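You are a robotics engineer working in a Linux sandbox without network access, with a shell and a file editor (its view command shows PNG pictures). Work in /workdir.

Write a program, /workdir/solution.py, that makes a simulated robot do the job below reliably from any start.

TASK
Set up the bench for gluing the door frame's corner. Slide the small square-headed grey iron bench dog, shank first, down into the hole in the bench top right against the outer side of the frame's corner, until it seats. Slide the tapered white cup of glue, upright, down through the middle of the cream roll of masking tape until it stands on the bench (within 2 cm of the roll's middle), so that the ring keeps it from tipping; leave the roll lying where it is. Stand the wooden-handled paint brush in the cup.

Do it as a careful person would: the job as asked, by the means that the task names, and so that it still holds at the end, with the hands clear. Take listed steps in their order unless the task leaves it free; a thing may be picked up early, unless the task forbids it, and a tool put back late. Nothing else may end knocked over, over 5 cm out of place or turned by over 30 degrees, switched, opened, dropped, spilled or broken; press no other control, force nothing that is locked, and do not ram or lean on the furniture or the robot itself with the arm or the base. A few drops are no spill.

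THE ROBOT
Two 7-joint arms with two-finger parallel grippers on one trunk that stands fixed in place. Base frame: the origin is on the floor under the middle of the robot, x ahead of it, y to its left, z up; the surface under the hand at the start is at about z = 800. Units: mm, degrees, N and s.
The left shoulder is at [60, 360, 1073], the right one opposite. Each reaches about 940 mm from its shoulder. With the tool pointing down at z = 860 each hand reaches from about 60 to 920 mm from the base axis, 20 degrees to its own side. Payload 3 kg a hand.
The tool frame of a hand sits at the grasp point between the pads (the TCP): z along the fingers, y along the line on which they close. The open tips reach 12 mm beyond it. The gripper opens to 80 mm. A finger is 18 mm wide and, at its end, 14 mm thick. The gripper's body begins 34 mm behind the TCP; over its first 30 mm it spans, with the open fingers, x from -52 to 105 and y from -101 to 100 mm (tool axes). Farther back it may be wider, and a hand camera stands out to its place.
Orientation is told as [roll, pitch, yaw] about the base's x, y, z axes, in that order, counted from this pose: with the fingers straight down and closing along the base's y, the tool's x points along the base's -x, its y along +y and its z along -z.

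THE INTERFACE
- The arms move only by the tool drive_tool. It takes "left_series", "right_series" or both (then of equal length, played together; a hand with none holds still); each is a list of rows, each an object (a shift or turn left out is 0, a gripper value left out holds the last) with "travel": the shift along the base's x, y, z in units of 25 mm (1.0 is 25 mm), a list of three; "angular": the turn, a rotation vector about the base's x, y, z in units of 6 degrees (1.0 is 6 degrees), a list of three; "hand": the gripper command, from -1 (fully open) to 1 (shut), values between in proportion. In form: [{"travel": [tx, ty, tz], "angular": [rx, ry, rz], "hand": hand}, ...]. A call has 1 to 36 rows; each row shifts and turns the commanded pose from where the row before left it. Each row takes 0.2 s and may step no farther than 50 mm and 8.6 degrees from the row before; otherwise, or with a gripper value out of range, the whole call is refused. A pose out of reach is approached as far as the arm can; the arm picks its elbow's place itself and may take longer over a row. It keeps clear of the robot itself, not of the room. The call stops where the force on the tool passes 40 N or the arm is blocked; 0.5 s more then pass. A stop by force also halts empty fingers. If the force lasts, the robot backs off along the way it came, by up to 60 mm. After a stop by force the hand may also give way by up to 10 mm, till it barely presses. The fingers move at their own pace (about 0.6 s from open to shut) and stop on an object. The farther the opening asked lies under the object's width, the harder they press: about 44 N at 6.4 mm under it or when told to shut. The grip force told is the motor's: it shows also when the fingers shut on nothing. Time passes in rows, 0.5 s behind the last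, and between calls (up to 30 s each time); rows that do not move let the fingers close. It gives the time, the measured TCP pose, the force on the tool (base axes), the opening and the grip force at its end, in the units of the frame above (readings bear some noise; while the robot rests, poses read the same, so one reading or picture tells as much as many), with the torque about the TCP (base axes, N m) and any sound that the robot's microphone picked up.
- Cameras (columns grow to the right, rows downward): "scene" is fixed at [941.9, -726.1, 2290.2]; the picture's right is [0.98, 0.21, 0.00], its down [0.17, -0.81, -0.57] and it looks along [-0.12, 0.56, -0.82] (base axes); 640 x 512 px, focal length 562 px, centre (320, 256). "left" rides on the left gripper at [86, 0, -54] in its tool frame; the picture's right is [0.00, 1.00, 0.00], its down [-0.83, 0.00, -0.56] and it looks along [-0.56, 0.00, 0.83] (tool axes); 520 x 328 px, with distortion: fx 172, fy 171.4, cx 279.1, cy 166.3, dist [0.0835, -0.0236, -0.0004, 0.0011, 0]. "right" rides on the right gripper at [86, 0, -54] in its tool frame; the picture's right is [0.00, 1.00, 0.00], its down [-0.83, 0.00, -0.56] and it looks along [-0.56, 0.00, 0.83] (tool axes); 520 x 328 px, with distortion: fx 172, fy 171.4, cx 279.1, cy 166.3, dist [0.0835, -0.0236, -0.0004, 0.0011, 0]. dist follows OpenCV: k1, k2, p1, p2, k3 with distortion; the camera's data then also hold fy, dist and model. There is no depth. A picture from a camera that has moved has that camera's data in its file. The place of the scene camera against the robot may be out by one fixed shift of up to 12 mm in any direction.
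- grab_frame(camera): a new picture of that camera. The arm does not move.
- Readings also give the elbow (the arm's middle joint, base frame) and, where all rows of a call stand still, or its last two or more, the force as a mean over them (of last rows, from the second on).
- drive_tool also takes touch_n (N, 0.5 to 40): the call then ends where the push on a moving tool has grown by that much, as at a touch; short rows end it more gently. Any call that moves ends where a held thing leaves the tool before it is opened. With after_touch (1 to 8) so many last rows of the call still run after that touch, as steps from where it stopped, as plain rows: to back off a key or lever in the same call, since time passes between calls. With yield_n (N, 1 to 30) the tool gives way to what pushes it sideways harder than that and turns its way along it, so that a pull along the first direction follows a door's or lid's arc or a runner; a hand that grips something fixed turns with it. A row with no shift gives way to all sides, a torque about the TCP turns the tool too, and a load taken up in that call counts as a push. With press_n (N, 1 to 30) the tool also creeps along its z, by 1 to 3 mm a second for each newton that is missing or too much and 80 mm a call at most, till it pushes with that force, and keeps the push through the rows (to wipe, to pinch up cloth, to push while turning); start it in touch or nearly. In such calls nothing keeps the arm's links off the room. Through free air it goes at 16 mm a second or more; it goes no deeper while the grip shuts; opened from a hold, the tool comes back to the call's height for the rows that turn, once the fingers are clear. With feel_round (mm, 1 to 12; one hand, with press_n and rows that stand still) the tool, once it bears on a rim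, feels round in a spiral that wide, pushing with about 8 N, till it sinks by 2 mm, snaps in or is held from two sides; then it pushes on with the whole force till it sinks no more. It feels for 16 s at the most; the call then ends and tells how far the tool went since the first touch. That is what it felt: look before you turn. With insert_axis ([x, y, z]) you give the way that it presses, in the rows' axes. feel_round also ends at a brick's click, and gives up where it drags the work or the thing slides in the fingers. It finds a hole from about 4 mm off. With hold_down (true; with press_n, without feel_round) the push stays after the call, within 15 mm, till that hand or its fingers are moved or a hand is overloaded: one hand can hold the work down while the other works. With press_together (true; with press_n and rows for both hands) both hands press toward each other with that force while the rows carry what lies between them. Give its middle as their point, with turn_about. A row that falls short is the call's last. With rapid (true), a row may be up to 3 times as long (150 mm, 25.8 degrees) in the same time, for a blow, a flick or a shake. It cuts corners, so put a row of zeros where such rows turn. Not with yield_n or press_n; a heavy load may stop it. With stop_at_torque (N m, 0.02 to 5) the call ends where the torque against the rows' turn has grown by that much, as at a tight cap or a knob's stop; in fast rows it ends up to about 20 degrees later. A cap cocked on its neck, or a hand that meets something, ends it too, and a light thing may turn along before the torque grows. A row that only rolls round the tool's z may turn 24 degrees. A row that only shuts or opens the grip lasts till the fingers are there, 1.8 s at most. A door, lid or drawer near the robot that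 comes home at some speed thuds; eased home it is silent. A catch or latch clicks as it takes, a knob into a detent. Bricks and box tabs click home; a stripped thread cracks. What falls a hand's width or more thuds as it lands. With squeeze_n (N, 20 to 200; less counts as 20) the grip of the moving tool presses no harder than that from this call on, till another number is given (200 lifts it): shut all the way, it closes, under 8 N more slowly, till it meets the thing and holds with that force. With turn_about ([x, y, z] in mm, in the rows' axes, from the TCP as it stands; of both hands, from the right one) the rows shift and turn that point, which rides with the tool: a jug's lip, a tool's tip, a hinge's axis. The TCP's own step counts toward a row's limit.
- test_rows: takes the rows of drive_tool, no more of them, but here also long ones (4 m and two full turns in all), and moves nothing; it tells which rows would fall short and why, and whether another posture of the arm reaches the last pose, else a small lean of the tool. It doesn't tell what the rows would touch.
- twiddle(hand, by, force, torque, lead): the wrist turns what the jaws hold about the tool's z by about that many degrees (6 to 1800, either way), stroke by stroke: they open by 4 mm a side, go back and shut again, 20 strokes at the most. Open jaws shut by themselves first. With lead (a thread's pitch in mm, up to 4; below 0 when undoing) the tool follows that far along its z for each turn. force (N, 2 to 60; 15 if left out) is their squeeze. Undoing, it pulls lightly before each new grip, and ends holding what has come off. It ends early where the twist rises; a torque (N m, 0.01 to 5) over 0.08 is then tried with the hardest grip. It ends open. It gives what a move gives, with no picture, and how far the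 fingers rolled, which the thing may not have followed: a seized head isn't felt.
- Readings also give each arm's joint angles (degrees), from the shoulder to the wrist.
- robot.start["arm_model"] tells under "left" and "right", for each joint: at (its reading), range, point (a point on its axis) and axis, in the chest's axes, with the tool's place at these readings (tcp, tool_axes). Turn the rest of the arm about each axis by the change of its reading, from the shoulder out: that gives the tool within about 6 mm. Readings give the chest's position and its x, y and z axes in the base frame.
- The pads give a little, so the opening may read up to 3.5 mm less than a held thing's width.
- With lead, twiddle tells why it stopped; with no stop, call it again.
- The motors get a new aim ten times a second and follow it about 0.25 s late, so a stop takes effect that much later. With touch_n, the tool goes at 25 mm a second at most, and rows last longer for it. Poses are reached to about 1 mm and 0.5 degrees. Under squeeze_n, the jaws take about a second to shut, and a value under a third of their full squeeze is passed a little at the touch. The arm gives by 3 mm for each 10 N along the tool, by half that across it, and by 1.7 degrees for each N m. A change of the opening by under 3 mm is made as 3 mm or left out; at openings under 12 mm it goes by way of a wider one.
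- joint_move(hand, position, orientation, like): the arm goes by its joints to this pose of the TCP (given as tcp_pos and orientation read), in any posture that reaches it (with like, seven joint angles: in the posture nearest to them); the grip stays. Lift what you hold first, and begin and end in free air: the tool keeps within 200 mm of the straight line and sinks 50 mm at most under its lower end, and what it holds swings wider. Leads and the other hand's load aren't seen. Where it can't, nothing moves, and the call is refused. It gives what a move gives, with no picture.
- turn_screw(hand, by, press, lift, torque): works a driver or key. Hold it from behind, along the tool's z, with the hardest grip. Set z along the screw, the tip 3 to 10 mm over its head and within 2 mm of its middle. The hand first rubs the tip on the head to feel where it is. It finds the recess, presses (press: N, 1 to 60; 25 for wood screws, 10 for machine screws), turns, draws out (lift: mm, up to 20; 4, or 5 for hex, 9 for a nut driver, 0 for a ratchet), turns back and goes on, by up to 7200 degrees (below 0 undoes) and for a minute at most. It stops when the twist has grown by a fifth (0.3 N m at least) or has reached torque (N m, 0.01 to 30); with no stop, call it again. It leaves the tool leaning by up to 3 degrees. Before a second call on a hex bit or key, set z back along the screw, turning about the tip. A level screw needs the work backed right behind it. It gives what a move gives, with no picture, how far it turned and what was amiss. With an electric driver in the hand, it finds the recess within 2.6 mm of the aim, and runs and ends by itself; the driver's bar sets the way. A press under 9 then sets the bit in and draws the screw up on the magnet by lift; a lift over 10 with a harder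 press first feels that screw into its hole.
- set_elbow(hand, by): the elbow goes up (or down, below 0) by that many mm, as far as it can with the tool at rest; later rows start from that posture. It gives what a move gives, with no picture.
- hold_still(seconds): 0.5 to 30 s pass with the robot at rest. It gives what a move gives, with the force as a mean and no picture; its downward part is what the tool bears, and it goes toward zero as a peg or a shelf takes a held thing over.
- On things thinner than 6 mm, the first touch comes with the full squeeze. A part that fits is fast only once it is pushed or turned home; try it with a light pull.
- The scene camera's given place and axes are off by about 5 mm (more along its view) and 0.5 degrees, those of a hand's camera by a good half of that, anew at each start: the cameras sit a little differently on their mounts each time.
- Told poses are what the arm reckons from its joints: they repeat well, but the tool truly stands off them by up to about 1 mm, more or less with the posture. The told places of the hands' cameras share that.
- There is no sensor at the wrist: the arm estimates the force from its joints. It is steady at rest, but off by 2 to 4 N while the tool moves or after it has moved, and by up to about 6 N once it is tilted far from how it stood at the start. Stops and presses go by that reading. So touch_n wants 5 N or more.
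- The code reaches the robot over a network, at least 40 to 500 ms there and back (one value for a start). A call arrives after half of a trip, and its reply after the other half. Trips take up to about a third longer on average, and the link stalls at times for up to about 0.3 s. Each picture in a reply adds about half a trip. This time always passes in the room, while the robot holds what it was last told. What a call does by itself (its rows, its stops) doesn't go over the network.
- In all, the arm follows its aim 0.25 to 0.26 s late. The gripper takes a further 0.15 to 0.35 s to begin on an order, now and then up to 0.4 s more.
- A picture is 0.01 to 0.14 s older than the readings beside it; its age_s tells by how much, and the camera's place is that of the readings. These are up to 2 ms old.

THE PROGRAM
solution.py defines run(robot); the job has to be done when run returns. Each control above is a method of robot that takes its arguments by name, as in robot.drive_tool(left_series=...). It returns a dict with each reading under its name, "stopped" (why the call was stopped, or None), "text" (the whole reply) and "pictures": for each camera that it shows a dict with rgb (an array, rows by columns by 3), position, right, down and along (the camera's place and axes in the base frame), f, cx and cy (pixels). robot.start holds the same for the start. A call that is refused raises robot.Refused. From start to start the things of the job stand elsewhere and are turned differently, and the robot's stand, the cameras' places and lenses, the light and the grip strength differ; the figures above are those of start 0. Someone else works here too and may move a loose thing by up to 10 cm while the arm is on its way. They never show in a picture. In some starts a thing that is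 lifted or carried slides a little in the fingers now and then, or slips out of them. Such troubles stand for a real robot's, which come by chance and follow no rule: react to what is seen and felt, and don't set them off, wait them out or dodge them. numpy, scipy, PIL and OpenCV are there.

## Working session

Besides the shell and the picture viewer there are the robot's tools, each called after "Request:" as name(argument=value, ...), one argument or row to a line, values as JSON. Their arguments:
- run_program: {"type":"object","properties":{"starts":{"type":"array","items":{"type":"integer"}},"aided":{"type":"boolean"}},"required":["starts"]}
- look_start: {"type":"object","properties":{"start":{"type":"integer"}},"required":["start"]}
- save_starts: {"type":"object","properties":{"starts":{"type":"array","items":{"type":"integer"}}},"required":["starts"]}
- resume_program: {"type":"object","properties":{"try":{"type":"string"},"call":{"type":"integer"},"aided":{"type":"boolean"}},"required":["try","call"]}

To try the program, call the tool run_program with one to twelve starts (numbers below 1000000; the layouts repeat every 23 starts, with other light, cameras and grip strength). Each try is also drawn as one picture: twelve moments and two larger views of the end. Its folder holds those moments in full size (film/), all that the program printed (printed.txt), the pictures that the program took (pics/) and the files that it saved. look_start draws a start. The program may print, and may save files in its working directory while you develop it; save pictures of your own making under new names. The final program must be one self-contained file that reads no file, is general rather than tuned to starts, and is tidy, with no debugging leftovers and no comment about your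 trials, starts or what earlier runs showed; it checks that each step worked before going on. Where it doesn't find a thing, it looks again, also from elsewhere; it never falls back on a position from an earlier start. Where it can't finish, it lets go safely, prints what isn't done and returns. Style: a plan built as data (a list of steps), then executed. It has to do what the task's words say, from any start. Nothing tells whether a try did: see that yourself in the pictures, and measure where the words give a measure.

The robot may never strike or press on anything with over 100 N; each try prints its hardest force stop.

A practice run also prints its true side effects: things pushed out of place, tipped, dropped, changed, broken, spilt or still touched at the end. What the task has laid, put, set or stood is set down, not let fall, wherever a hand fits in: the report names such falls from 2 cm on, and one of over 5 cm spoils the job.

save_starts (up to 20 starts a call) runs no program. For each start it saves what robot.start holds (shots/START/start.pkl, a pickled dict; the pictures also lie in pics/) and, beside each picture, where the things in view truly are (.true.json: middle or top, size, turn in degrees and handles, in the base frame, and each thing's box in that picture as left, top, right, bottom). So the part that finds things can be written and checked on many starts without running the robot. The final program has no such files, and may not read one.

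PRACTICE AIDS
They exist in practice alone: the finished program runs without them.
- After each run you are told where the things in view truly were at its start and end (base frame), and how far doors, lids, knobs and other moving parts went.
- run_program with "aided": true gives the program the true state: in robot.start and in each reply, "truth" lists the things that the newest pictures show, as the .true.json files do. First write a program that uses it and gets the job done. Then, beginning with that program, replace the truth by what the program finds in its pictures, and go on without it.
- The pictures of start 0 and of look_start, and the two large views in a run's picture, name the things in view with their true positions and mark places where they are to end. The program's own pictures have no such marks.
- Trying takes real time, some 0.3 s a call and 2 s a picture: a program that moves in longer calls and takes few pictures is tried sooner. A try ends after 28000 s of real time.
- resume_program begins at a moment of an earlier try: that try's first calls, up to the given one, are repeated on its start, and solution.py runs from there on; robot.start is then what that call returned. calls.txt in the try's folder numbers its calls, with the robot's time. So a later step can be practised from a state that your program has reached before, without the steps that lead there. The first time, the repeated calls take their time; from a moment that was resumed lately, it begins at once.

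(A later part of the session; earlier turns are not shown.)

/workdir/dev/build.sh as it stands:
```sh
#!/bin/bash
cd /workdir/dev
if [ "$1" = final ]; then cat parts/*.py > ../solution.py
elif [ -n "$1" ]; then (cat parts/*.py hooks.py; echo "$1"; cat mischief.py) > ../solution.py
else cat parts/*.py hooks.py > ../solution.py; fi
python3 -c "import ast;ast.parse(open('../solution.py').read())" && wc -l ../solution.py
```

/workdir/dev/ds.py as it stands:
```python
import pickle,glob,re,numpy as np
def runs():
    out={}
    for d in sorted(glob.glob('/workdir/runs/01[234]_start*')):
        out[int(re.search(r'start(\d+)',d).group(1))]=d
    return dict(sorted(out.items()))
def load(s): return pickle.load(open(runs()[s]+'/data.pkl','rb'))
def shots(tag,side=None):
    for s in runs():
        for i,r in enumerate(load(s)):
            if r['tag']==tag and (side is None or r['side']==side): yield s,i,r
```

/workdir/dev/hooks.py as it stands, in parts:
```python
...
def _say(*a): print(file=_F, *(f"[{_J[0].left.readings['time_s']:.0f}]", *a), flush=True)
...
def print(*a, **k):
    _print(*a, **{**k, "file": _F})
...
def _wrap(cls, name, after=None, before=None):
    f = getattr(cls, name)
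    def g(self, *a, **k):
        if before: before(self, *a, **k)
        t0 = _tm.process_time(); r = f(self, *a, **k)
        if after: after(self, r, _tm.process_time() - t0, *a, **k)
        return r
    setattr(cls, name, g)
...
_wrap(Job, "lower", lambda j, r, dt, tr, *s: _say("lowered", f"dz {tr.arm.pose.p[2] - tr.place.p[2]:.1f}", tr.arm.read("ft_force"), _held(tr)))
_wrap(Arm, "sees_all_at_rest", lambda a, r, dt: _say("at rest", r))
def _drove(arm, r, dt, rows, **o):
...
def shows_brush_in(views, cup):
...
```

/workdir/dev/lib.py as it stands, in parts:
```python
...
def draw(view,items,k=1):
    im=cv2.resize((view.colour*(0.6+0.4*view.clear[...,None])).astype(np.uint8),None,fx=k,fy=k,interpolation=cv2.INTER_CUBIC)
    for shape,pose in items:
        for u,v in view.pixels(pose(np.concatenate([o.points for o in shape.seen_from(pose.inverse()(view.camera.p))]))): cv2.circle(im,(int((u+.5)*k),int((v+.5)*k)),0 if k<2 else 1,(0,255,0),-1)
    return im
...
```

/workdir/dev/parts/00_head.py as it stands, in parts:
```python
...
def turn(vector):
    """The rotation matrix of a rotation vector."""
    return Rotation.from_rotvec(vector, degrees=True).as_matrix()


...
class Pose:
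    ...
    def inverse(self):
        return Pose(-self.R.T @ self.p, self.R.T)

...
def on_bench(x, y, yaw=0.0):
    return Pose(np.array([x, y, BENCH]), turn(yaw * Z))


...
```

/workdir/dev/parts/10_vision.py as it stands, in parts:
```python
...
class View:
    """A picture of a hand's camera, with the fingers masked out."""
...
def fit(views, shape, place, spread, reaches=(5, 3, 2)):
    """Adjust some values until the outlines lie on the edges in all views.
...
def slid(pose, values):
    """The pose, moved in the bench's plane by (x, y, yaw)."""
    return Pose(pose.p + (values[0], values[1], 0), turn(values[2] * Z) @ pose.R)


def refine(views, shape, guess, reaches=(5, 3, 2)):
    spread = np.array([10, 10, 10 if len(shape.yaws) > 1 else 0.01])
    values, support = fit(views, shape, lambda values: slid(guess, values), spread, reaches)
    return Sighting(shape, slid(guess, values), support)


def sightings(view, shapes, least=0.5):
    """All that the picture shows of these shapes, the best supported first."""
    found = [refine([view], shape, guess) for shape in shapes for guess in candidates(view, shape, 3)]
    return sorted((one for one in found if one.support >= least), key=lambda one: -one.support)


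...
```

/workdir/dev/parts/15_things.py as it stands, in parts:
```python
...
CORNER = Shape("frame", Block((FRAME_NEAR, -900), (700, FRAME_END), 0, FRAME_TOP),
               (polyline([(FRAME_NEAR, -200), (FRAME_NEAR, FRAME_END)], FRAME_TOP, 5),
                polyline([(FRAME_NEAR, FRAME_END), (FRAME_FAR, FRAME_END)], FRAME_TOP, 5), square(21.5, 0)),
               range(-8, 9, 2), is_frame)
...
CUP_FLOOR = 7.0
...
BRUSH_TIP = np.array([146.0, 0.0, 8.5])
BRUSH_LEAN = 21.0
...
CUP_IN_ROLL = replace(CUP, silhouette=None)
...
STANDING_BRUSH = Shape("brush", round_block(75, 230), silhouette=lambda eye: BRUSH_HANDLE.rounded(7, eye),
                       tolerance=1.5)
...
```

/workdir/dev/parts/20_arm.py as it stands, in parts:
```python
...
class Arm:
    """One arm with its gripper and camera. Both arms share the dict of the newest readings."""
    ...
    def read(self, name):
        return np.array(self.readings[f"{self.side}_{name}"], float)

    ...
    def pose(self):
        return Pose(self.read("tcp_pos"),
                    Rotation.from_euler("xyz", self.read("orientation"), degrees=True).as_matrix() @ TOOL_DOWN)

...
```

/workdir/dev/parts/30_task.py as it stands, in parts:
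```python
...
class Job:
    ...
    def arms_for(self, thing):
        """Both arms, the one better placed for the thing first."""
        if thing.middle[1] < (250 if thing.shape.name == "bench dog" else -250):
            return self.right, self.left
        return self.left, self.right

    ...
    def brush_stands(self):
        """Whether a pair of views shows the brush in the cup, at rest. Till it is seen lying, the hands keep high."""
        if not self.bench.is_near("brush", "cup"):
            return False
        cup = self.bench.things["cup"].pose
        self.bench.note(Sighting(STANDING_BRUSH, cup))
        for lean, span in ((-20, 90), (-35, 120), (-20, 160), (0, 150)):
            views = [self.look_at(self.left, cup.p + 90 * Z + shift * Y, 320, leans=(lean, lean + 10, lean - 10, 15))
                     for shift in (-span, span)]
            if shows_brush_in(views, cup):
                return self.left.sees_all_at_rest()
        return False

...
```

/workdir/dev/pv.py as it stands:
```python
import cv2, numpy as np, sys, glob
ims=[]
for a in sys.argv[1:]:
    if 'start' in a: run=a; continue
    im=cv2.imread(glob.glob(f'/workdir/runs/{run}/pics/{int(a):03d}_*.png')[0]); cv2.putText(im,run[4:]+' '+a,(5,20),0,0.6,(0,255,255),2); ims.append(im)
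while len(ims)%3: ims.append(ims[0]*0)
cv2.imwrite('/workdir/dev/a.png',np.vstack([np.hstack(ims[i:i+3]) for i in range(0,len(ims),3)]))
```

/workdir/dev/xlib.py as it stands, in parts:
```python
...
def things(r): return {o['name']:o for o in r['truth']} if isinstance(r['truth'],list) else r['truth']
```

```bash
cd /workdir; ls runs/052_start147/pics | grep png | tr '\n' ' '; echo; ls runs/052_start151/pics | grep png | tr '\n' ' '; echo; grep -v "drive_tool\|hold_still\|joint_move\|grab_frame" runs/052_start151/calls.txt | head; awk '{print $1, $2, $4}' runs/052_start151/calls.txt | sed -n 135,215p | tr '\n' ';'
```

```text
000_left.png 000_right.png 000_scene.png 005_right.png 011_right.png 017_right.png 023_right.png 033_left.png 039_left.png 045_left.png 051_left.png 055_left.png 058_left.png 068_right.png 072_right.png 076_right.png 080_right.png 087_right.png 107_right.png 112_right.png 122_left.png 125_left.png 131_left.png 134_left.png 138_left.png 143_left.png 147_left.png 156_left.png 160_left.png 165_left.png 168_left.png 175_left.png 180_left.png 184_left.png 193_left.png 195_left.png 197_left.png 205_left.png 208_left.png 212_left.png 217_left.png 223_left.png 228_left.png 233_left.png 237_left.png 240_left.png 245_left.png 251_left.png 256_left.png 261_left.png 267_left.png 272_left.png 277_left.png 281_left.png 284_left.png 287_left.png 292_left.png 298_left.png 301_left.png 304_left.png 313_right.png 316_right.png 319_right.png 322_right.png 327_left.png 330_left.png 332_left.png 334_left.png 336_left.png 
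000_left.png 000_right.png 000_scene.png 005_right.png 011_right.png 017_right.png 024_right.png 034_left.png 040_left.png 047_left.png 053_left.png 057_left.png 061_left.png 071_right.png 075_right.png 079_right.png 083_right.png 088_right.png 105_right.png 111_right.png 118_left.png 121_left.png 127_left.png 130_left.png 137_left.png 142_left.png 146_left.png 156_left.png 159_left.png 164_left.png 168_left.png 174_left.png 179_left.png 190_left.png 193_left.png 197_left.png 200_left.png 206_left.png 215_left.png 218_left.png 222_left.png 225_left.png 228_left.png 235_left.png 239_left.png 250_left.png 253_left.png 256_left.png 259_left.png 266_left.png 270_left.png 275_left.png 283_left.png 285_left.png 288_left.png 295_left.png 298_left.png 300_left.png 302_left.png 305_left.png 
135 246.3 grab_frame;136 248.8 drive_tool;137 250.2 hold_still;138 250.5 grab_frame;139 254.2 drive_tool;140 256.3 joint_move;141 258.3 drive_tool;142 259.7 drive_tool;143 261.0 hold_still;144 261.3 grab_frame;145 262.6 drive_tool;146 266.6 drive_tool;147 268.0 hold_still;148 268.4 grab_frame;149 270.6 drive_tool;150 272.7 drive_tool;151 274.3 drive_tool;152 275.9 drive_tool;153 277.0 drive_tool;154 278.6 drive_tool;155 281.1 joint_move;156 282.5 drive_tool;157 283.8 hold_still;158 284.2 grab_frame;159 286.2 drive_tool;160 287.5 hold_still;161 287.8 grab_frame;162 291.0 drive_tool;163 292.3 hold_still;164 292.7 grab_frame;165 295.2 drive_tool;166 296.5 hold_still;167 296.8 grab_frame;168 300.0 drive_tool;169 302.2 joint_move;170 304.3 drive_tool;171 305.3 drive_tool;172 306.6 hold_still;173 306.9 grab_frame;174 308.2 drive_tool;175 311.6 drive_tool;176 313.2 drive_tool;177 314.7 drive_tool;178 316.9 joint_move;179 318.3 drive_tool;180 319.6 hold_still;181 320.0 grab_frame;182 321.9 drive_tool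;183 323.3 hold_still;184 323.6 grab_frame;185 327.1 drive_tool;186 328.4 hold_still;187 328.7 grab_frame;188 330.8 drive_tool;189 332.1 hold_still;190 332.4 grab_frame;191 335.0 drive_tool;192 336.3 hold_still;193 336.6 grab_frame;194 339.2 drive_tool;195 341.6 joint_move;196 343.6 drive_tool;197 344.6 drive_tool;198 346.0 hold_still;199 346.3 grab_frame;200 347.5 drive_tool;201 351.3 drive_tool;202 352.7 hold_still;203 353.0 grab_frame;204 354.8 drive_tool;205 356.6 drive_tool;206 358.2 drive_tool;207 359.6 drive_tool;208 360.9 drive_tool;209 362.5 drive_tool;210 364.7 joint_move;211 366.1 drive_tool;212 367.5 hold_still;213 367.8 grab_frame;214 369.7 drive_tool;215 371.1 hold_still;
```

```bash
cd /workdir; python3 dev/pv.py 052_start151 190 193 197 200 206 215 218 228 235 ; cp dev/a.png dev/b.png; python3 dev/pv.py 052_start147 184 193 197 205 208 212 217 223 228 233 237 327 330 332 336
```

```text
(no output)
```

View /workdir/dev/b.png

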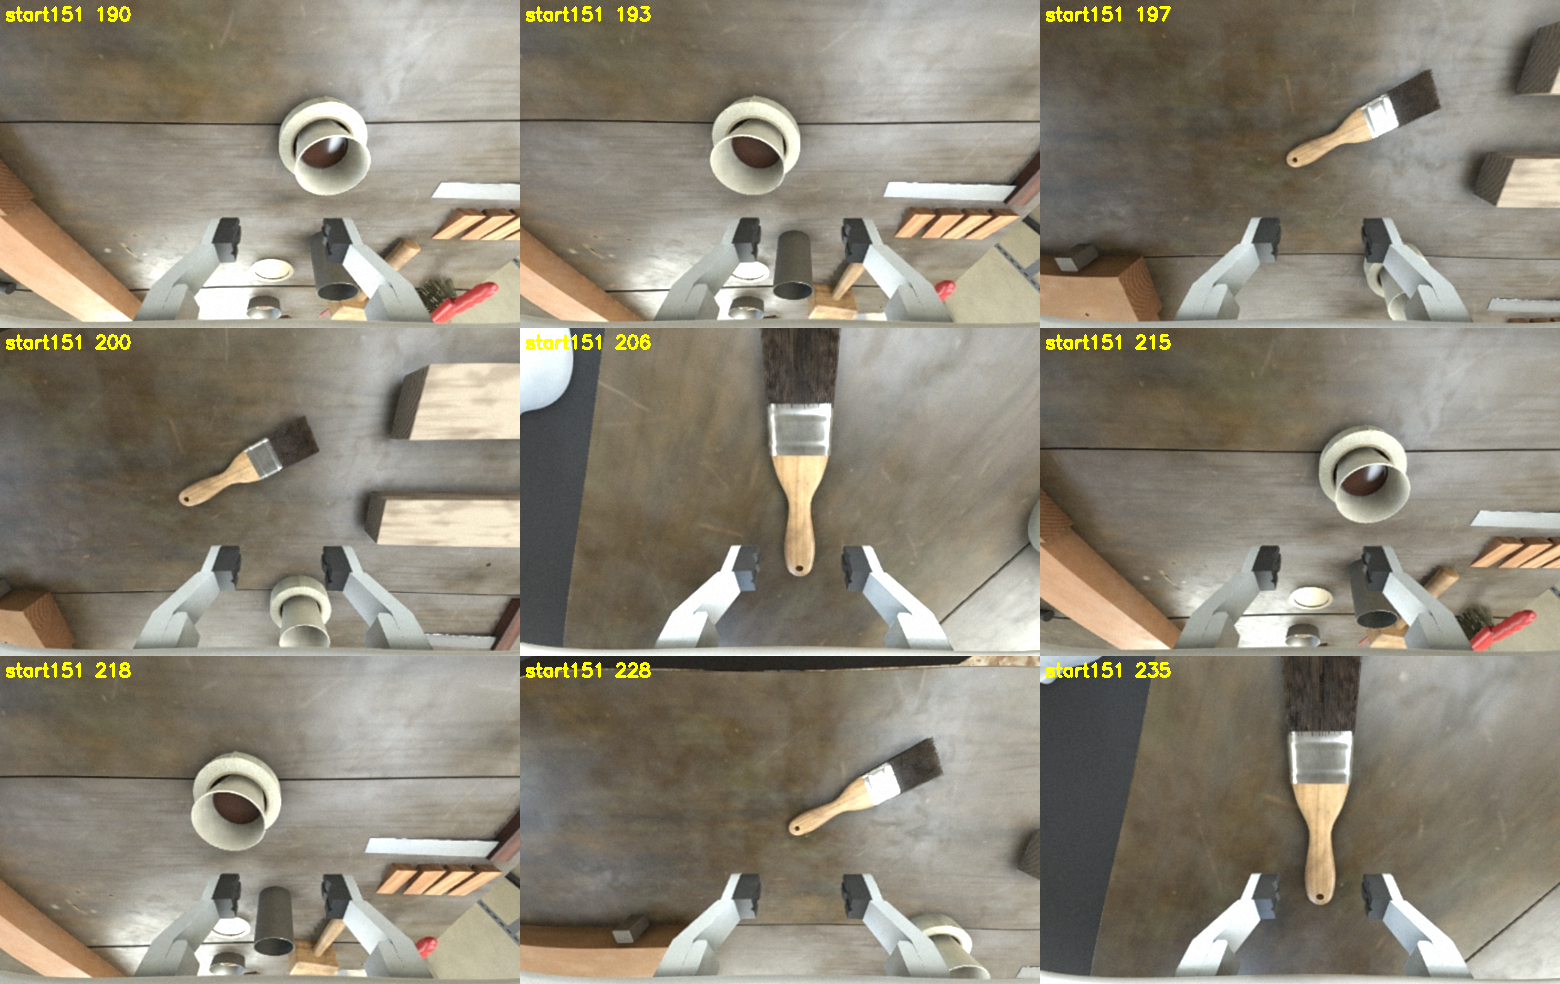

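View /workdir/dev/a.png

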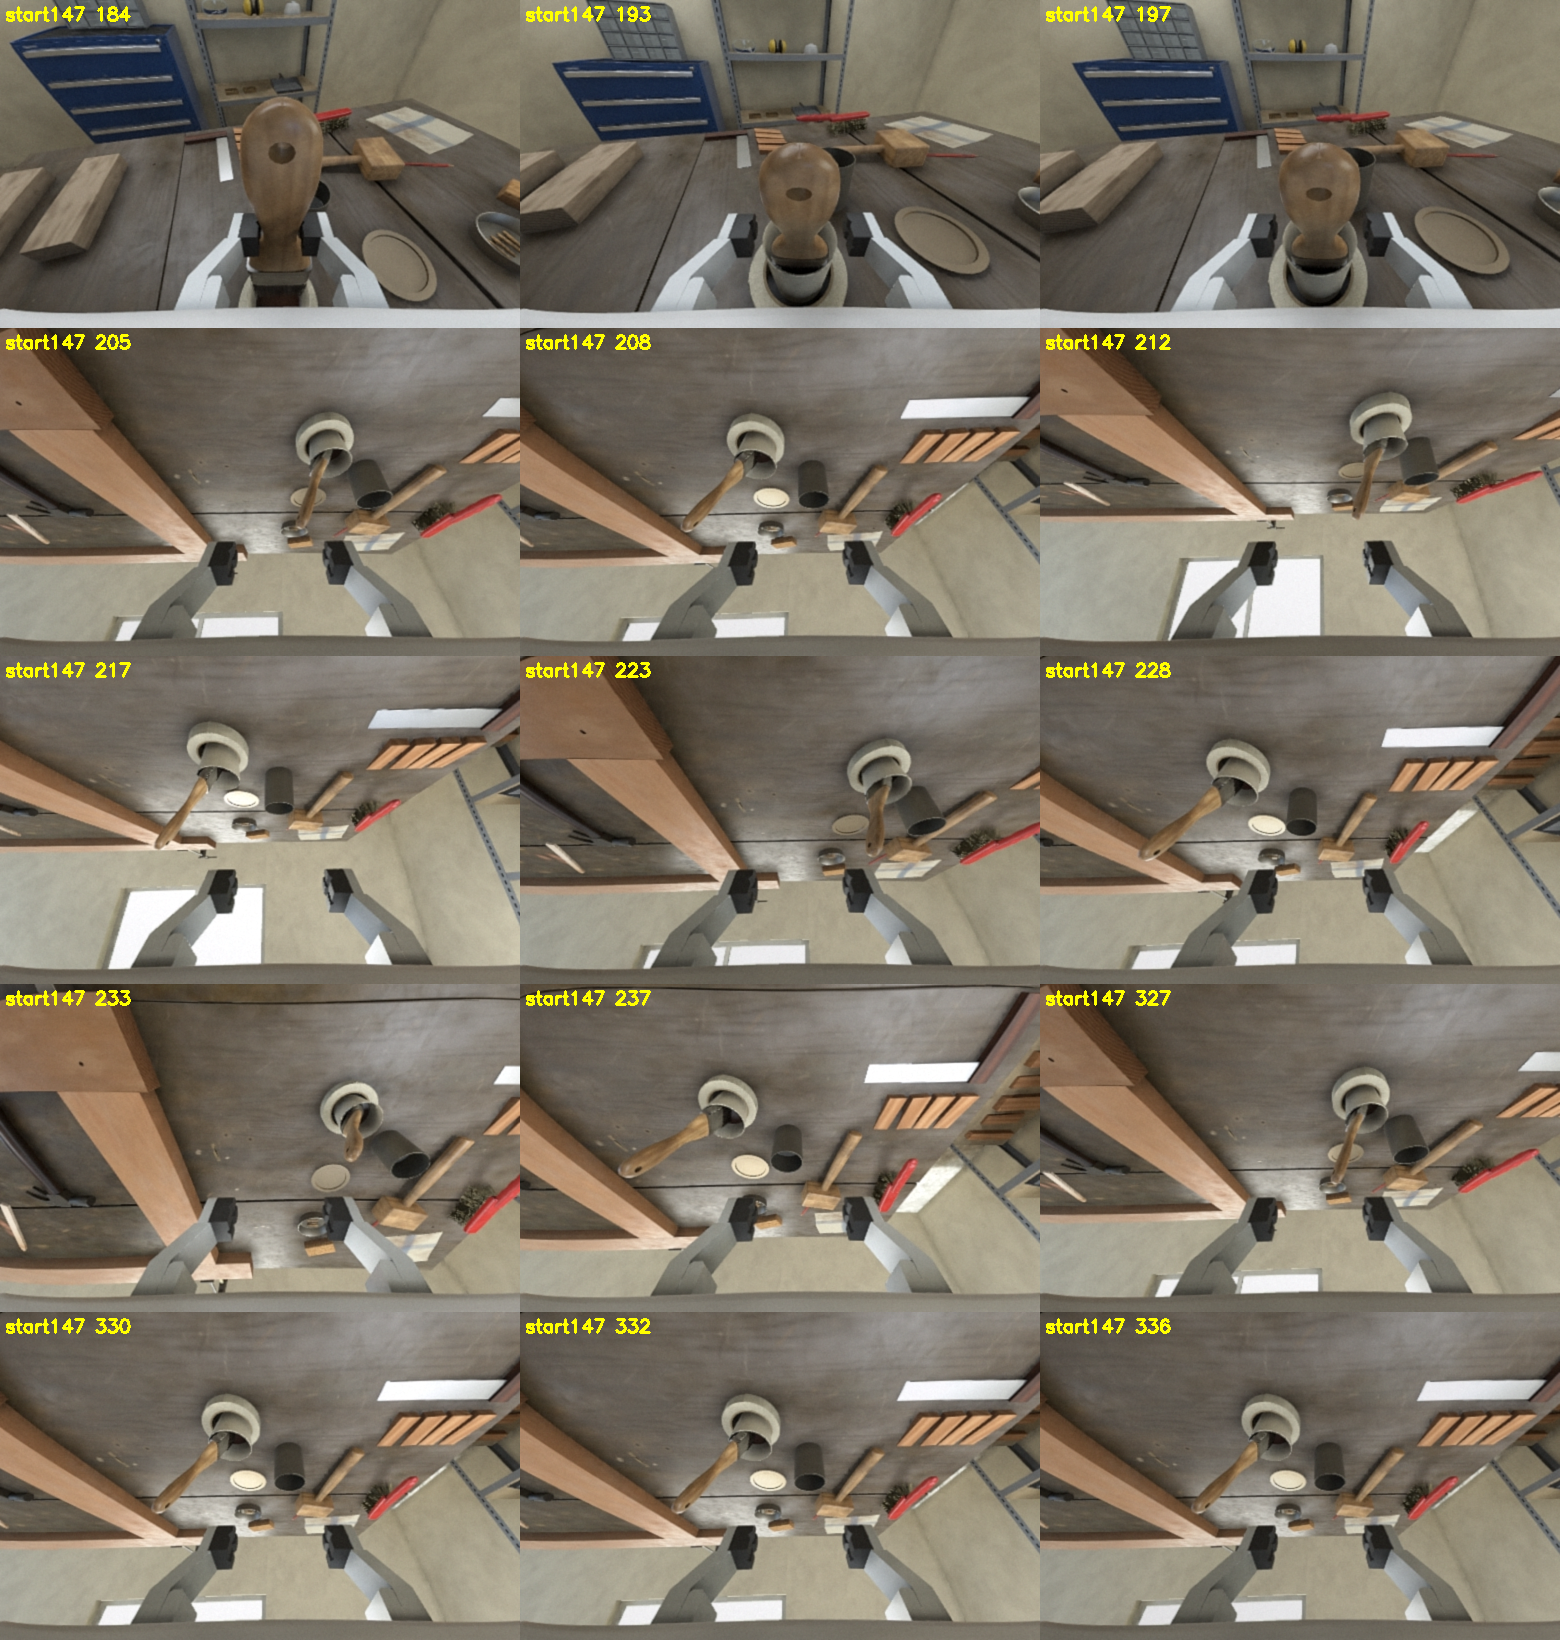

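```bash
cd /workdir; cat dev/lib.py | head -60; cat dev/t41.py | head -30
```

```text
import os,time
_d=os.path.dirname(os.path.abspath(__file__))
exec(''.join(open(f'{_d}/parts/{n}').read() for n in sorted(os.listdir(_d+'/parts')) if n.endswith('.py')))
import ds
from geo import mont,save
def V(r,err=None): return View(r['pic'],np.zeros(6) if err is None else err,Pose(r['p'],r['R']),r['w'])
def draw(view,items,k=1):
    im=cv2.resize((view.colour*(0.6+0.4*view.clear[...,None])).astype(np.uint8),None,fx=k,fy=k,interpolation=cv2.INTER_CUBIC)
    for shape,pose in items:
        for u,v in view.pixels(pose(np.concatenate([o.points for o in shape.seen_from(pose.inverse()(view.camera.p))]))): cv2.circle(im,(int((u+.5)*k),int((v+.5)*k)),0 if k<2 else 1,(0,255,0),-1)
    return im
def T(r,n):
    o=r['truth'][n]; return np.array(o.get('centre',o.get('top')),float)
from t40 import *
import glob,re
for sp in ([2,1,1,1,3,1],[1.5,1,1,1,3,1],[2,1,0.7,1,3,1],[1.5,1,0.7,1,5,1],[1.5,1,0.7,1,3,1]):
    print(sp,*trial(sp))
K=[]
for d in sorted(glob.glob('../runs/02[3-9]_*')+glob.glob('../runs/03[0-8]_*')+glob.glob('../runs/04[2-9]_*')):
    try: L=open(d+'/log.txt').read().split('\n')
    except: continue
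    D=None
    for l in L:
        m=re.search(r'tilt (\d+) #(\d+)',l)
        if 'regarded' in l and m and int(m[1])<40:
            D=D or pickle.load(open(d+'/data.pkl','rb')); r=D[int(m[2])]
            p=[q for q in D[:int(m[2])] if 'pick_up' in q['tag']][-1]
            if 'things' not in r: continue
            _,bp,bR=p['things']['cup']; K.append((V(r,r['err']),Pose(bp,bR).inverse()@Pose(p['p'],p['R']),r['truth']['glue cup']))
print(len(K),[k[2]['tilt'] for k in K])
np.set_printoptions(precision=1)
for sp in ([3,1,2,1,3,1],[2,1,1,1,3,1],[1.5,1,0.7,1,3,1]):
    E=[]
    for view,tool,t in K:
        def place(values): return view.tool @ Pose(values[:3], turn(swivel * Y + values[3:])) @ tool.inverse()
        fits=[]
        for swivel in (0,-4,4,-8,8,-13,13):
            values, support = fit([view], CUP, place, np.array(sp), (12,6,3)); fits.append((support - abs(swivel + values[4]) / 200, place(values)))
        s,pose=max(fits,key=lambda f:f[0])
        if s<0.4: pose=view.tool@tool.inverse()
        e=pose([0,0,37.5])-t['centre']; E.append((norm(e[:2]),abs(e[2]),abs(np.degrees(np.arccos(min(pose.R[2,2],1)))-t['tilt'])))
    E=np.array(E); print(sp,'mean',E.mean(0),'max',E.max(0))
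```

```bash
cd /workdir/dev; cat > ua.py <<'E'
from lib import *
import glob,json,pickle
S0=pickle.load(open('/workdir/shots/0/start.pkl','rb'))
class _R: start=S0
MOUNT=Arm(_R,'left',dict(S0)).mount
ROLLS={1:(882,209),2:(690,305),3:(774,391),4:(661,336),5:(662,223),6:(959,262),7:(756,193),8:(829,325),9:(843,448),10:(878,499),11:(797,220),12:(759,388),13:(641,475),14:(856,393),15:(809,423),16:(693,303),17:(728,313),18:(881,262),19:(670,224),20:(745,277),21:(803,204),22:(677,393),0:(777,303)}
def pics(run,side): return [f for f in sorted(glob.glob(f'/workdir/runs/{run}/pics/*_{side}.png')) if '/000_' not in f]
def load(f,err=np.zeros(6),w=80):
    pic=json.load(open(f[:-4]+'.json')); pic['rgb']=cv2.imread(f)[...,::-1]
    cam=Pose(np.array(pic['position']),Rotation.from_matrix(np.array([pic['right'],pic['down'],pic['along']]).T).as_matrix())
    return View(pic,err,cam@MOUNT.inverse(),w)
def cal(run,side='left'):
    P=pics(run,side); views=[load(f) for f in (P[:3] if side=='left' else P[:4])]
    corner=sightings(load(pics(run,'right')[0]),[CORNER],0.65)[0]
    def place(values):
        for v in views: v.mount_error=values[3:]
        return slid(corner.pose,values)
    values,s=fit(views,CORNER,place,np.array([10,10,1,3,3,4,.3,.3,.3]),(10,6,3,2))
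    return values[3:],place(values)
def score(views,cup,spread=(10,3,3,4,4),leans=(BRUSH_LEAN,0)):
    def support(lean, yaw):
        def place(values):
            R = turn((yaw + values[0]) * Z) @ turn(values[1] * X + (lean + values[2]) * Y) @ turn(90 * Y)
            return Pose(cup.p + (values[3], values[4], CUP_FLOOR) - R @ BRUSH_TIP, R)
        v,s=fit(views, STANDING_BRUSH, place, np.array(spread), (10, 5, 3, 2)); return s,lean,yaw,v.round(1),place(v)
    return max((support(l,y) for l,y in product(leans,range(0,360,10))),key=lambda t:t[0])
E
cat > t42.py <<'E'
from ua import *
run='052_start147'; err,_=cal(run); P=pics(run,'left'); ims=[]
cup=on_bench(*ROLLS[9])
for a,b in ((205,208),(212,217),(223,228),(233,237),(327,330)):
    views=[load(f'/workdir/runs/{run}/pics/{k}_left.png',err,52) for k in (a,b)]
    c=refine(views,CUP_IN_ROLL,cup,(12,8,5,3))
    s=score(views,cup); s2=score(views,c.pose)
    print(a,s[:4],'cup',c.pose.p.round(1),round(c.support,2),s2[:4])
    ims+=[draw(v,[(STANDING_BRUSH,s2[4]),(CUP_IN_ROLL,c.pose)],3)[150:750,300:1200] for v in views]
cv2.imwrite('a.png',np.vstack([np.hstack(ims[i:i+2]) for i in (0,4,6)])[...,::-1])
E
python3 t42.py
```

```text
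205 (np.float64(0.4305555555555556), 21.0, 260, array([ 0. , -4. ,  1. ,  5.4,  4.8])) cup [848.6 454.5 800. ] 0.7 (np.float64(0.7083333333333334), 21.0, 250, array([-2. , -0.2, -0.4,  4. ,  5.6]))
212 (np.float64(0.375), 21.0, 240, array([-1.1, -0.3, -0.6, -1. ,  0.4])) cup [848.1 454.9 800. ] 0.57 (np.float64(0.5833333333333334), 21.0, 250, array([-2.4, -1.9, -0.4,  0.6,  6.1]))
223 (np.float64(0.41007194244604317), 21.0, 270, array([-7.5, -1.4,  1.5,  5.4,  5.5])) cup [849.1 454.7 800. ] 0.59 (np.float64(0.6527777777777778), 21.0, 250, array([ 1.6,  0.5, -0.9,  1.6,  5.3]))
233 (np.float64(0.3333333333333333), 21.0, 270, array([-1.8,  0.6,  2. ,  1.7,  7.7])) cup [849.5 453.8 800. ] 0.56 (np.float64(0.6458333333333334), 21.0, 250, array([ 2.9,  0.6, -0.6,  0.7,  7.6]))
327 (np.float64(0.4236111111111111), 21.0, 270, array([-2. , -1.6,  0.3,  1.9,  3. ])) cup [848.8 454.5 800. ] 0.69 (np.float64(0.6319444444444444), 21.0, 250, array([-1.5, -0.1, -0.6,  3.7,  5. ]))
```

View /workdir/dev/a.png

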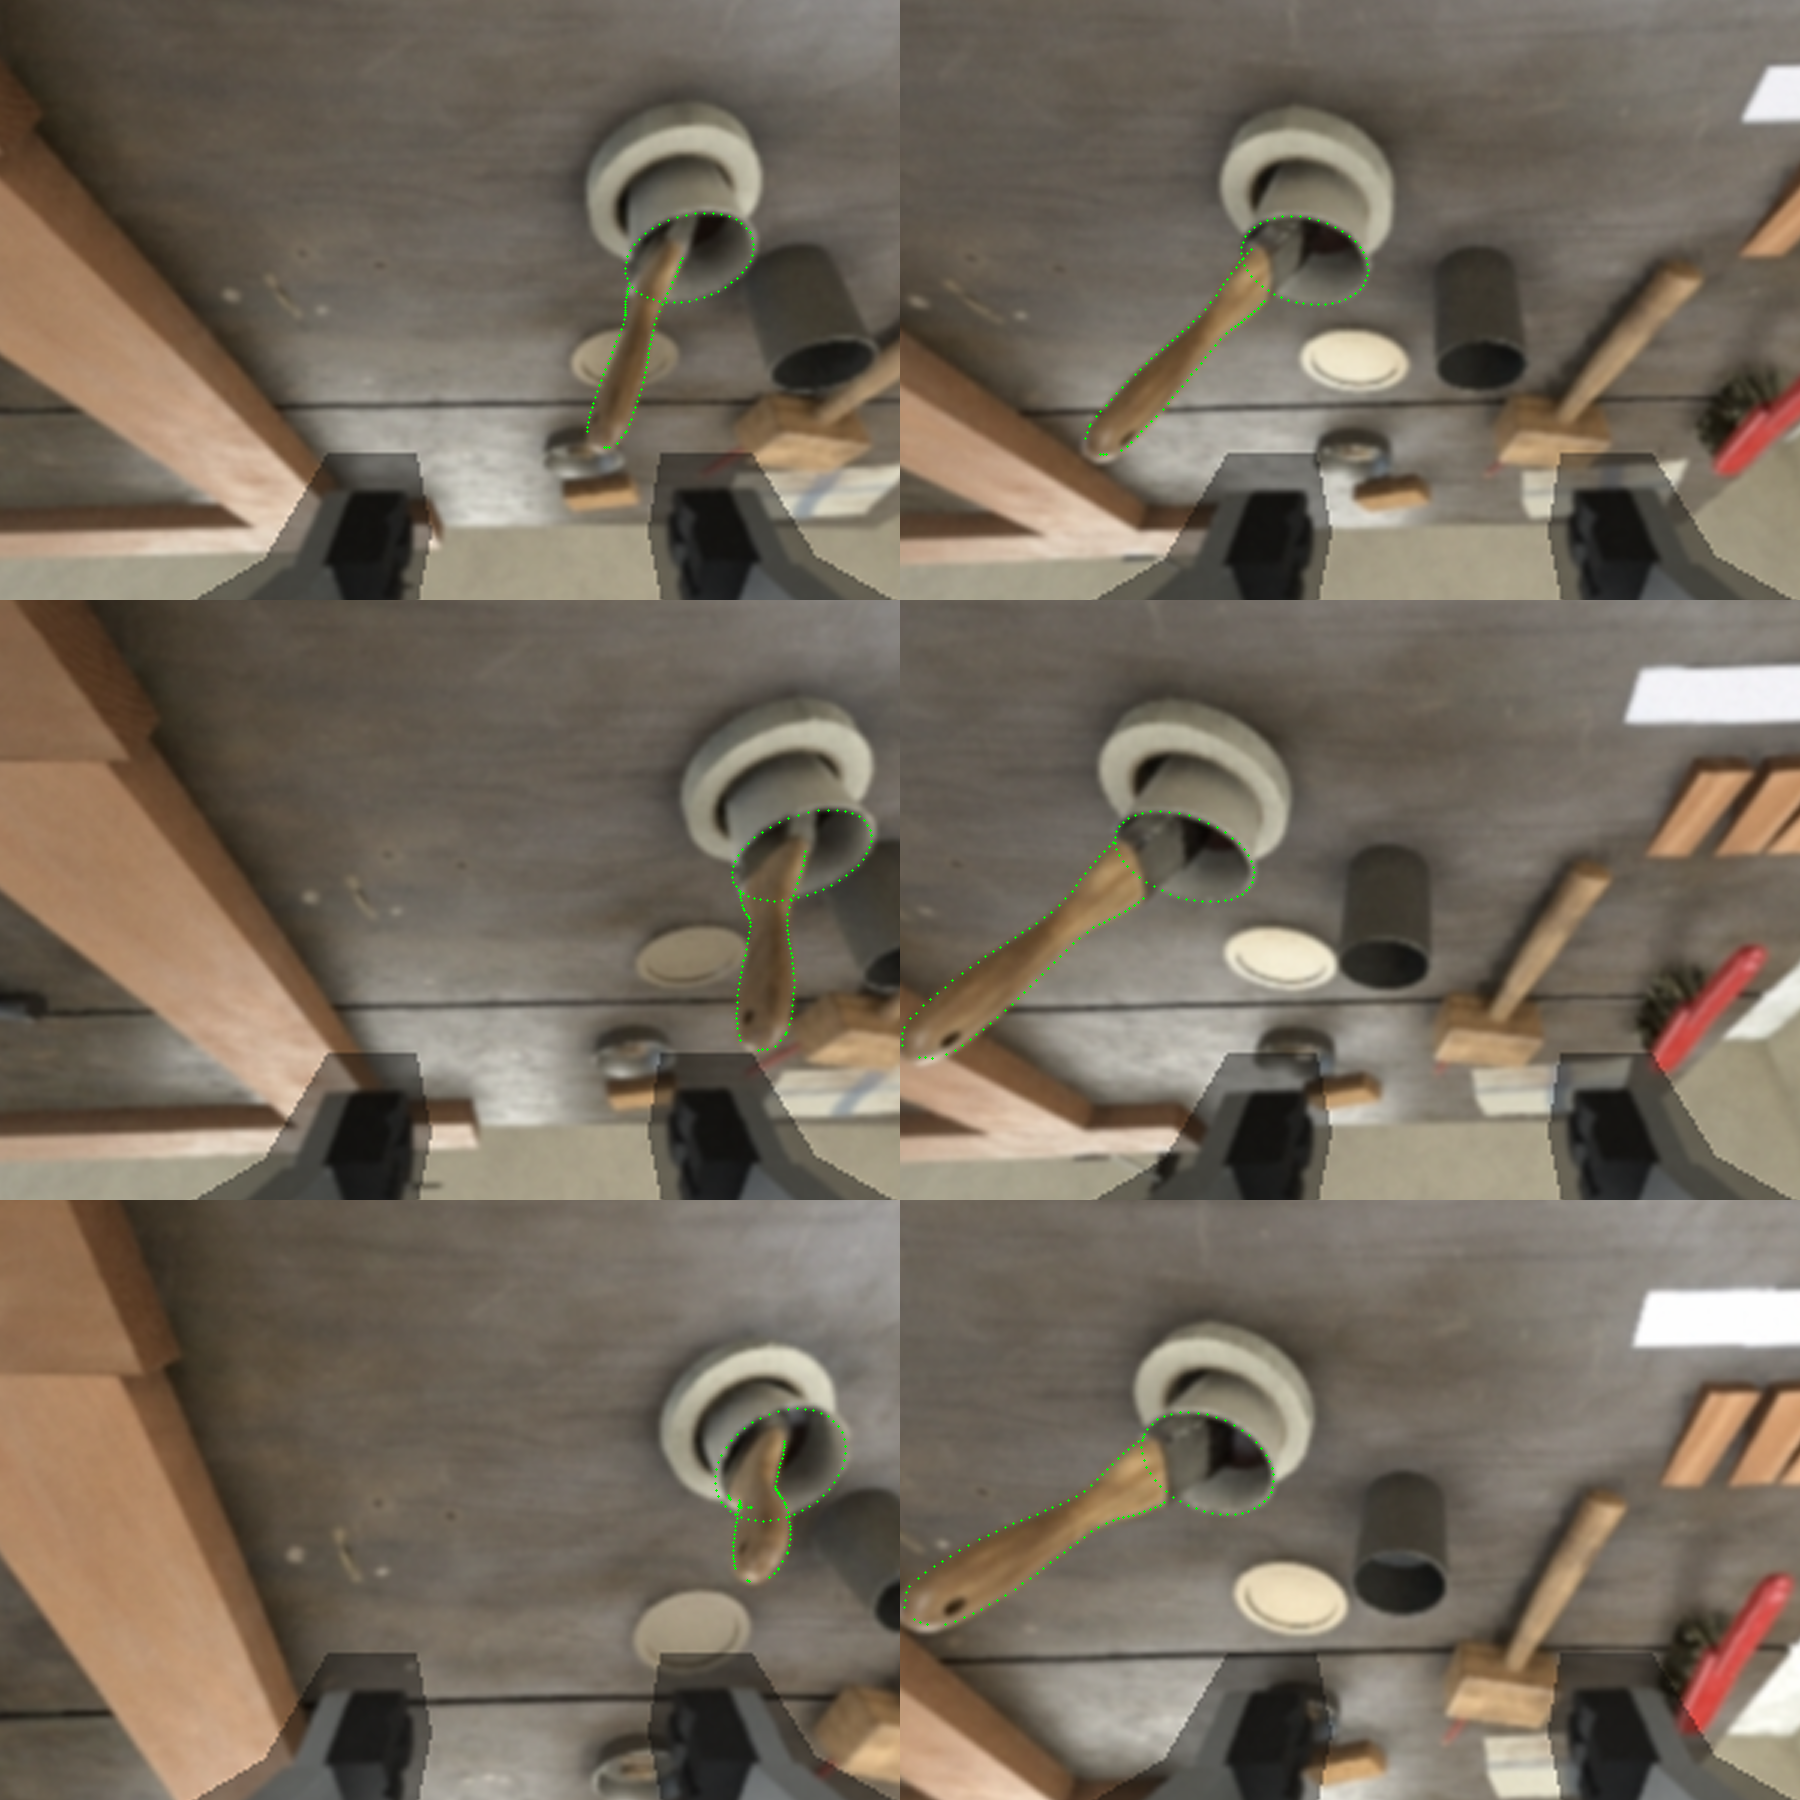

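```bash
cd /workdir/dev; cat > t43.py <<'E'
from ua import *
import sys,os
for d in sorted(glob.glob('../runs/05[1-3]_*'))[int(sys.argv[1])::2]:
    run=os.path.basename(d); n=int(run.split('start')[1])
    if n in (165,): continue
    try: err,_=cal(run)
    except Exception as e: print(run,e); continue
    P=pics(run,'left'); cup=on_bench(*ROLLS[n%23])
    fs=P[-5:-3] if n!=167 else [f'{d}/pics/262_left.png',f'{d}/pics/266_left.png']
    views=[load(f,err,52) for f in fs]
    c=refine(views,CUP_IN_ROLL,cup,(12,8,5,3))
    s=score(views,cup); s2=score(views,c.pose)
    print(run,f'{s[0]:.2f} -> {s2[0]:.2f} cup',(c.pose.p-cup.p)[:2].round(1),f'{c.support:.2f}',s2[1:4],flush=True)
E
python3 t43.py 0 > /tmp/a0 & python3 t43.py 1 > /tmp/a1; wait; cat /tmp/a0 /tmp/a1 | sort
```

```text
051_start133 0.61 -> 0.61 cup [4.9 2. ] 0.55 (21.0, 110, array([ 5.2, -1.9, -0.5,  1.5, -5.4]))
051_start134 0.80 -> 0.74 cup [2. 0.] 0.69 (21.0, 70, array([10.7, -0. , -1.5,  1.7, -3.2]))
051_start135 0.64 -> 0.59 cup [ 3.8 -2.7] 0.48 (21.0, 230, array([ 8.6,  0.1, -0.3,  1.1,  7.8]))
051_start136 0.76 -> 0.78 cup [1.  0.7] 0.72 (21.0, 100, array([-3. ,  0.4, -1.3,  3. , -1.6]))
051_start137 0.78 -> 0.78 cup [ 2.7 -0.2] 0.58 (21.0, 280, array([-3.5,  0.6, -1.3,  0.1,  4.5]))
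051_start139 0.76 -> 0.77 cup [0.7 0.1] 0.74 (21.0, 140, array([-7.7, -0.2, -0.9,  1. , -4.4]))
051_start140 0.63 -> 0.67 cup [ 4. -1.] 0.57 (21.0, 100, array([-6.1, -1. , -1.3,  2.2, -1.9]))
051_start141 0.43 -> 0.62 cup [ 2.6 -2.9] 0.60 (21.0, 90, array([11.8, -1.4, -1.3,  0.9, -2.5]))
051_start142 0.75 -> 0.77 cup [0.3 2.8] 0.72 (21.0, 210, array([4.5, 0.4, 0.7, 3.7, 7. ]))
051_start143 0.67 -> 0.65 cup [ 2.9 -1.2] 0.61 (21.0, 100, array([ 4.9, -1.2, -0.4, -0.5, -4.6]))
051_start144 0.78 -> 0.78 cup [ 1.5 -0.7] 0.73 (21.0, 130, array([ 8.1, -0.4,  0.5,  5.2, -4.7]))
051_start161 0.70 -> 0.73 cup [ 4.4 -1.3] 0.74 (21.0, 150, array([-17.4,  -0.6,   0. ,   3.7,  -4.3]))
052_start145 0.71 -> 0.70 cup [3.  2.2] 0.61 (21.0, 110, array([ 3.4, -0.6,  0.1, -0.8, -8.1]))
052_start146 0.69 -> 0.70 cup [ 3.2 -0.6] 0.68 (21.0, 140, array([-9.6, -0.5, -0.6,  3.2, -3.5]))
052_start147 0.42 -> 0.63 cup [5.8 6.5] 0.69 (21.0, 250, array([-1.5, -0.1, -0.6,  3.7,  5. ]))
052_start148 0.65 -> 0.68 cup [ 1.8 -1.6] 0.65 (21.0, 160, array([-17. ,  -1.1,  -0.5,   4.2,  -4. ]))
052_start149 0.74 -> 0.76 cup [ 3.2 -0.1] 0.75 (21.0, 140, array([ 1.8, -1.7, -0.7,  3.1, -3.9]))
052_start150 0.77 -> 0.76 cup [ 1.9 -1.7] 0.73 (21.0, 80, array([12.9, -0.8, -0.3,  1.2, -5.8]))
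052_start151 0.69 -> 0.70 cup [0.7 0.9] 0.71 (21.0, 110, array([ 4.3, -0.2, -0.6,  2.6, -3.2]))
052_start152 0.50 -> 0.75 cup [ 3.5 -5.8] 0.80 (21.0, 120, array([ 1.2,  0.8,  0.2,  3.5, -5.5]))
052_start153 0.72 -> 0.72 cup [ 1.6 -0.7] 0.75 (21.0, 240, array([ 8. , -0.1, -0.5,  2.1,  5.4]))
052_start154 0.80 -> 0.81 cup [ 2.9 -0.5] 0.67 (21.0, 110, array([ 0.7, -0.7, -0.1, -1.5, -7.6]))
052_start155 0.77 -> 0.76 cup [2.1 0.7] 0.66 (21.0, 90, array([-2.5, -0.5, -1.8,  3. , -0.7]))
052_start156 0.65 -> 0.73 cup [ 2.5 -4.2] 0.65 (21.0, 110, array([-7.5, -1.5,  0.8,  1.1, -9. ]))
053_start157 0.81 -> 0.78 cup [ 1.6 -0.6] 0.67 (21.0, 80, array([ 2.1, -0.4, -0.8,  1.1, -4.3]))
053_start158 0.67 -> 0.59 cup [ 2.3 -1.3] 0.56 (21.0, 280, array([-14.9,   0.9,  -0.7,   0.5,   6.5]))
053_start159 0.76 -> 0.76 cup [ 0.2 -1.4] 0.66 (21.0, 80, array([15.6,  0.1, -1.3,  3.3, -1.6]))
053_start160 0.78 -> 0.78 cup [1.6 0.2] 0.49 (21.0, 280, array([-1.9,  0.5, -0.7,  0.7,  6.3]))
053_start162 0.69 -> 0.72 cup [1.4 1.6] 0.74 (21.0, 150, array([-21. ,  -1.5,  -1.1,  -1.4,  -3.1]))
053_start163 0.83 -> 0.84 cup [ 0.9 -1.9] 0.65 (21.0, 80, array([10.4, -2.4, -0.9,  2.4, -4.3]))
053_start164 0.63 -> 0.67 cup [ 5.3 -1.2] 0.60 (21.0, 110, array([-2.7, -0.9, -1.1,  2.7, -2.3]))
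053_start166 0.78 -> 0.81 cup [3.3 0. ] 0.74 (21.0, 130, array([ 7.6, -1. , -0.1,  5.5, -3.6]))
053_start167 0.16 -> 0.09 cup [ 8.4 -6.9] 0.76 (21.0, 160, array([-6.3,  1.3, -1.1,  1.5,  1.8]))
053_start168 0.72 -> 0.72 cup [3.7 0.7] 0.69 (21.0, 110, array([ 4. , -0.7, -0.1, -0.8, -6.3]))
053_start169 0.65 -> 0.64 cup [ 3.8 -0.8] 0.74 (21.0, 140, array([-12. ,  -1.8,  -0.4,   3.1,  -3.3]))
```

```bash
cd /workdir; python3 - <<'E'
p='dev/parts/30_task.py'; s=open(p).read()
s=s.replace('''            if shows_brush_in(views, cup):
''','''            nudged = refine(views, CUP_IN_ROLL, cup, (12, 8, 5, 3))
            if shows_brush_in(views, nudged.pose if nudged.support > 0.4 else cup):
''')
open(p,'w').write(s)
p='dev/hooks.py'; s=open(p).read()
s=s.replace('''_wrap(Arm, "sees_all''','''_wrap(Job, "drag_out", lambda j, r, dt, d: _say("drag", r, j.bench.things["bench dog"].middle - d.middle, j.arms_for(d)[0].read("orientation")))
_wrap(Arm, "sees_all''')
open(p,'w').write(s)
E
dev/build.sh 'DROPS={}; FRESH=165'; cat dev/lg.sh
```

```text
1727 ../solution.py
#!/bin/bash
# usage: lg.sh RUNPREFIX [egrep pattern]
for d in /workdir/runs/$1*; do echo "== $(basename $d)"; grep -E "${2:-DROP|STOP|: |None|leaning|True|feel_round}" $d/log.txt | grep -v "the commanded pose\|: dropped" | sed 's/stopped in row/row/; s/(right hand): //; s/(left hand): //' | cut -c1-${3:-110}; done
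```

Request:
resume_program(
  try="053_start165",
  call=128,
  aided=true,
)

```text
start 165: the program ran to its end; ended at 717 s after 285 calls; force stops 0; side effects: none; picture: runs/057_start165/film.png
truly, at the start (base frame, mm): iron bench dog middle [581.0, -384.0, 837.0], turned 48.0 degrees; dog hole top [598.0, -130.0, 760.0], turned -90.0 degrees; glue cup middle [503.0, -155.0, 838.0], turned -85.0 degrees; bench end top [1080.0, 500.0, 800.0], turned -90.0 degrees; paint brush middle [311.0, 230.0, 808.0], turned -151.0 degrees; masking tape middle [661.0, 336.0, 812.0], turned -90.0 degrees; tape measure middle [537.0, -490.0, 833.0], turned -90.0 degrees
truly, at the end (base frame, mm): iron bench dog middle [598.0, -130.0, 797.0], turned 0.0 degrees; dog hole top [598.0, -130.0, 760.0], turned -90.0 degrees; glue cup middle [666.0, 334.0, 838.0], turned -83.0 degrees; bench end top [1080.0, 500.0, 800.0], turned -90.0 degrees; paint brush middle [638.0, 320.0, 908.0], turned 27.0 degrees; packing block middle [450.0, 650.0, 820.0], turned -90.0 degrees; packing block middle [300.0, 650.0, 820.0], turned -90.0 degrees; tape measure middle [537.0, -490.0, 833.0], turned -90.0 degrees
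```

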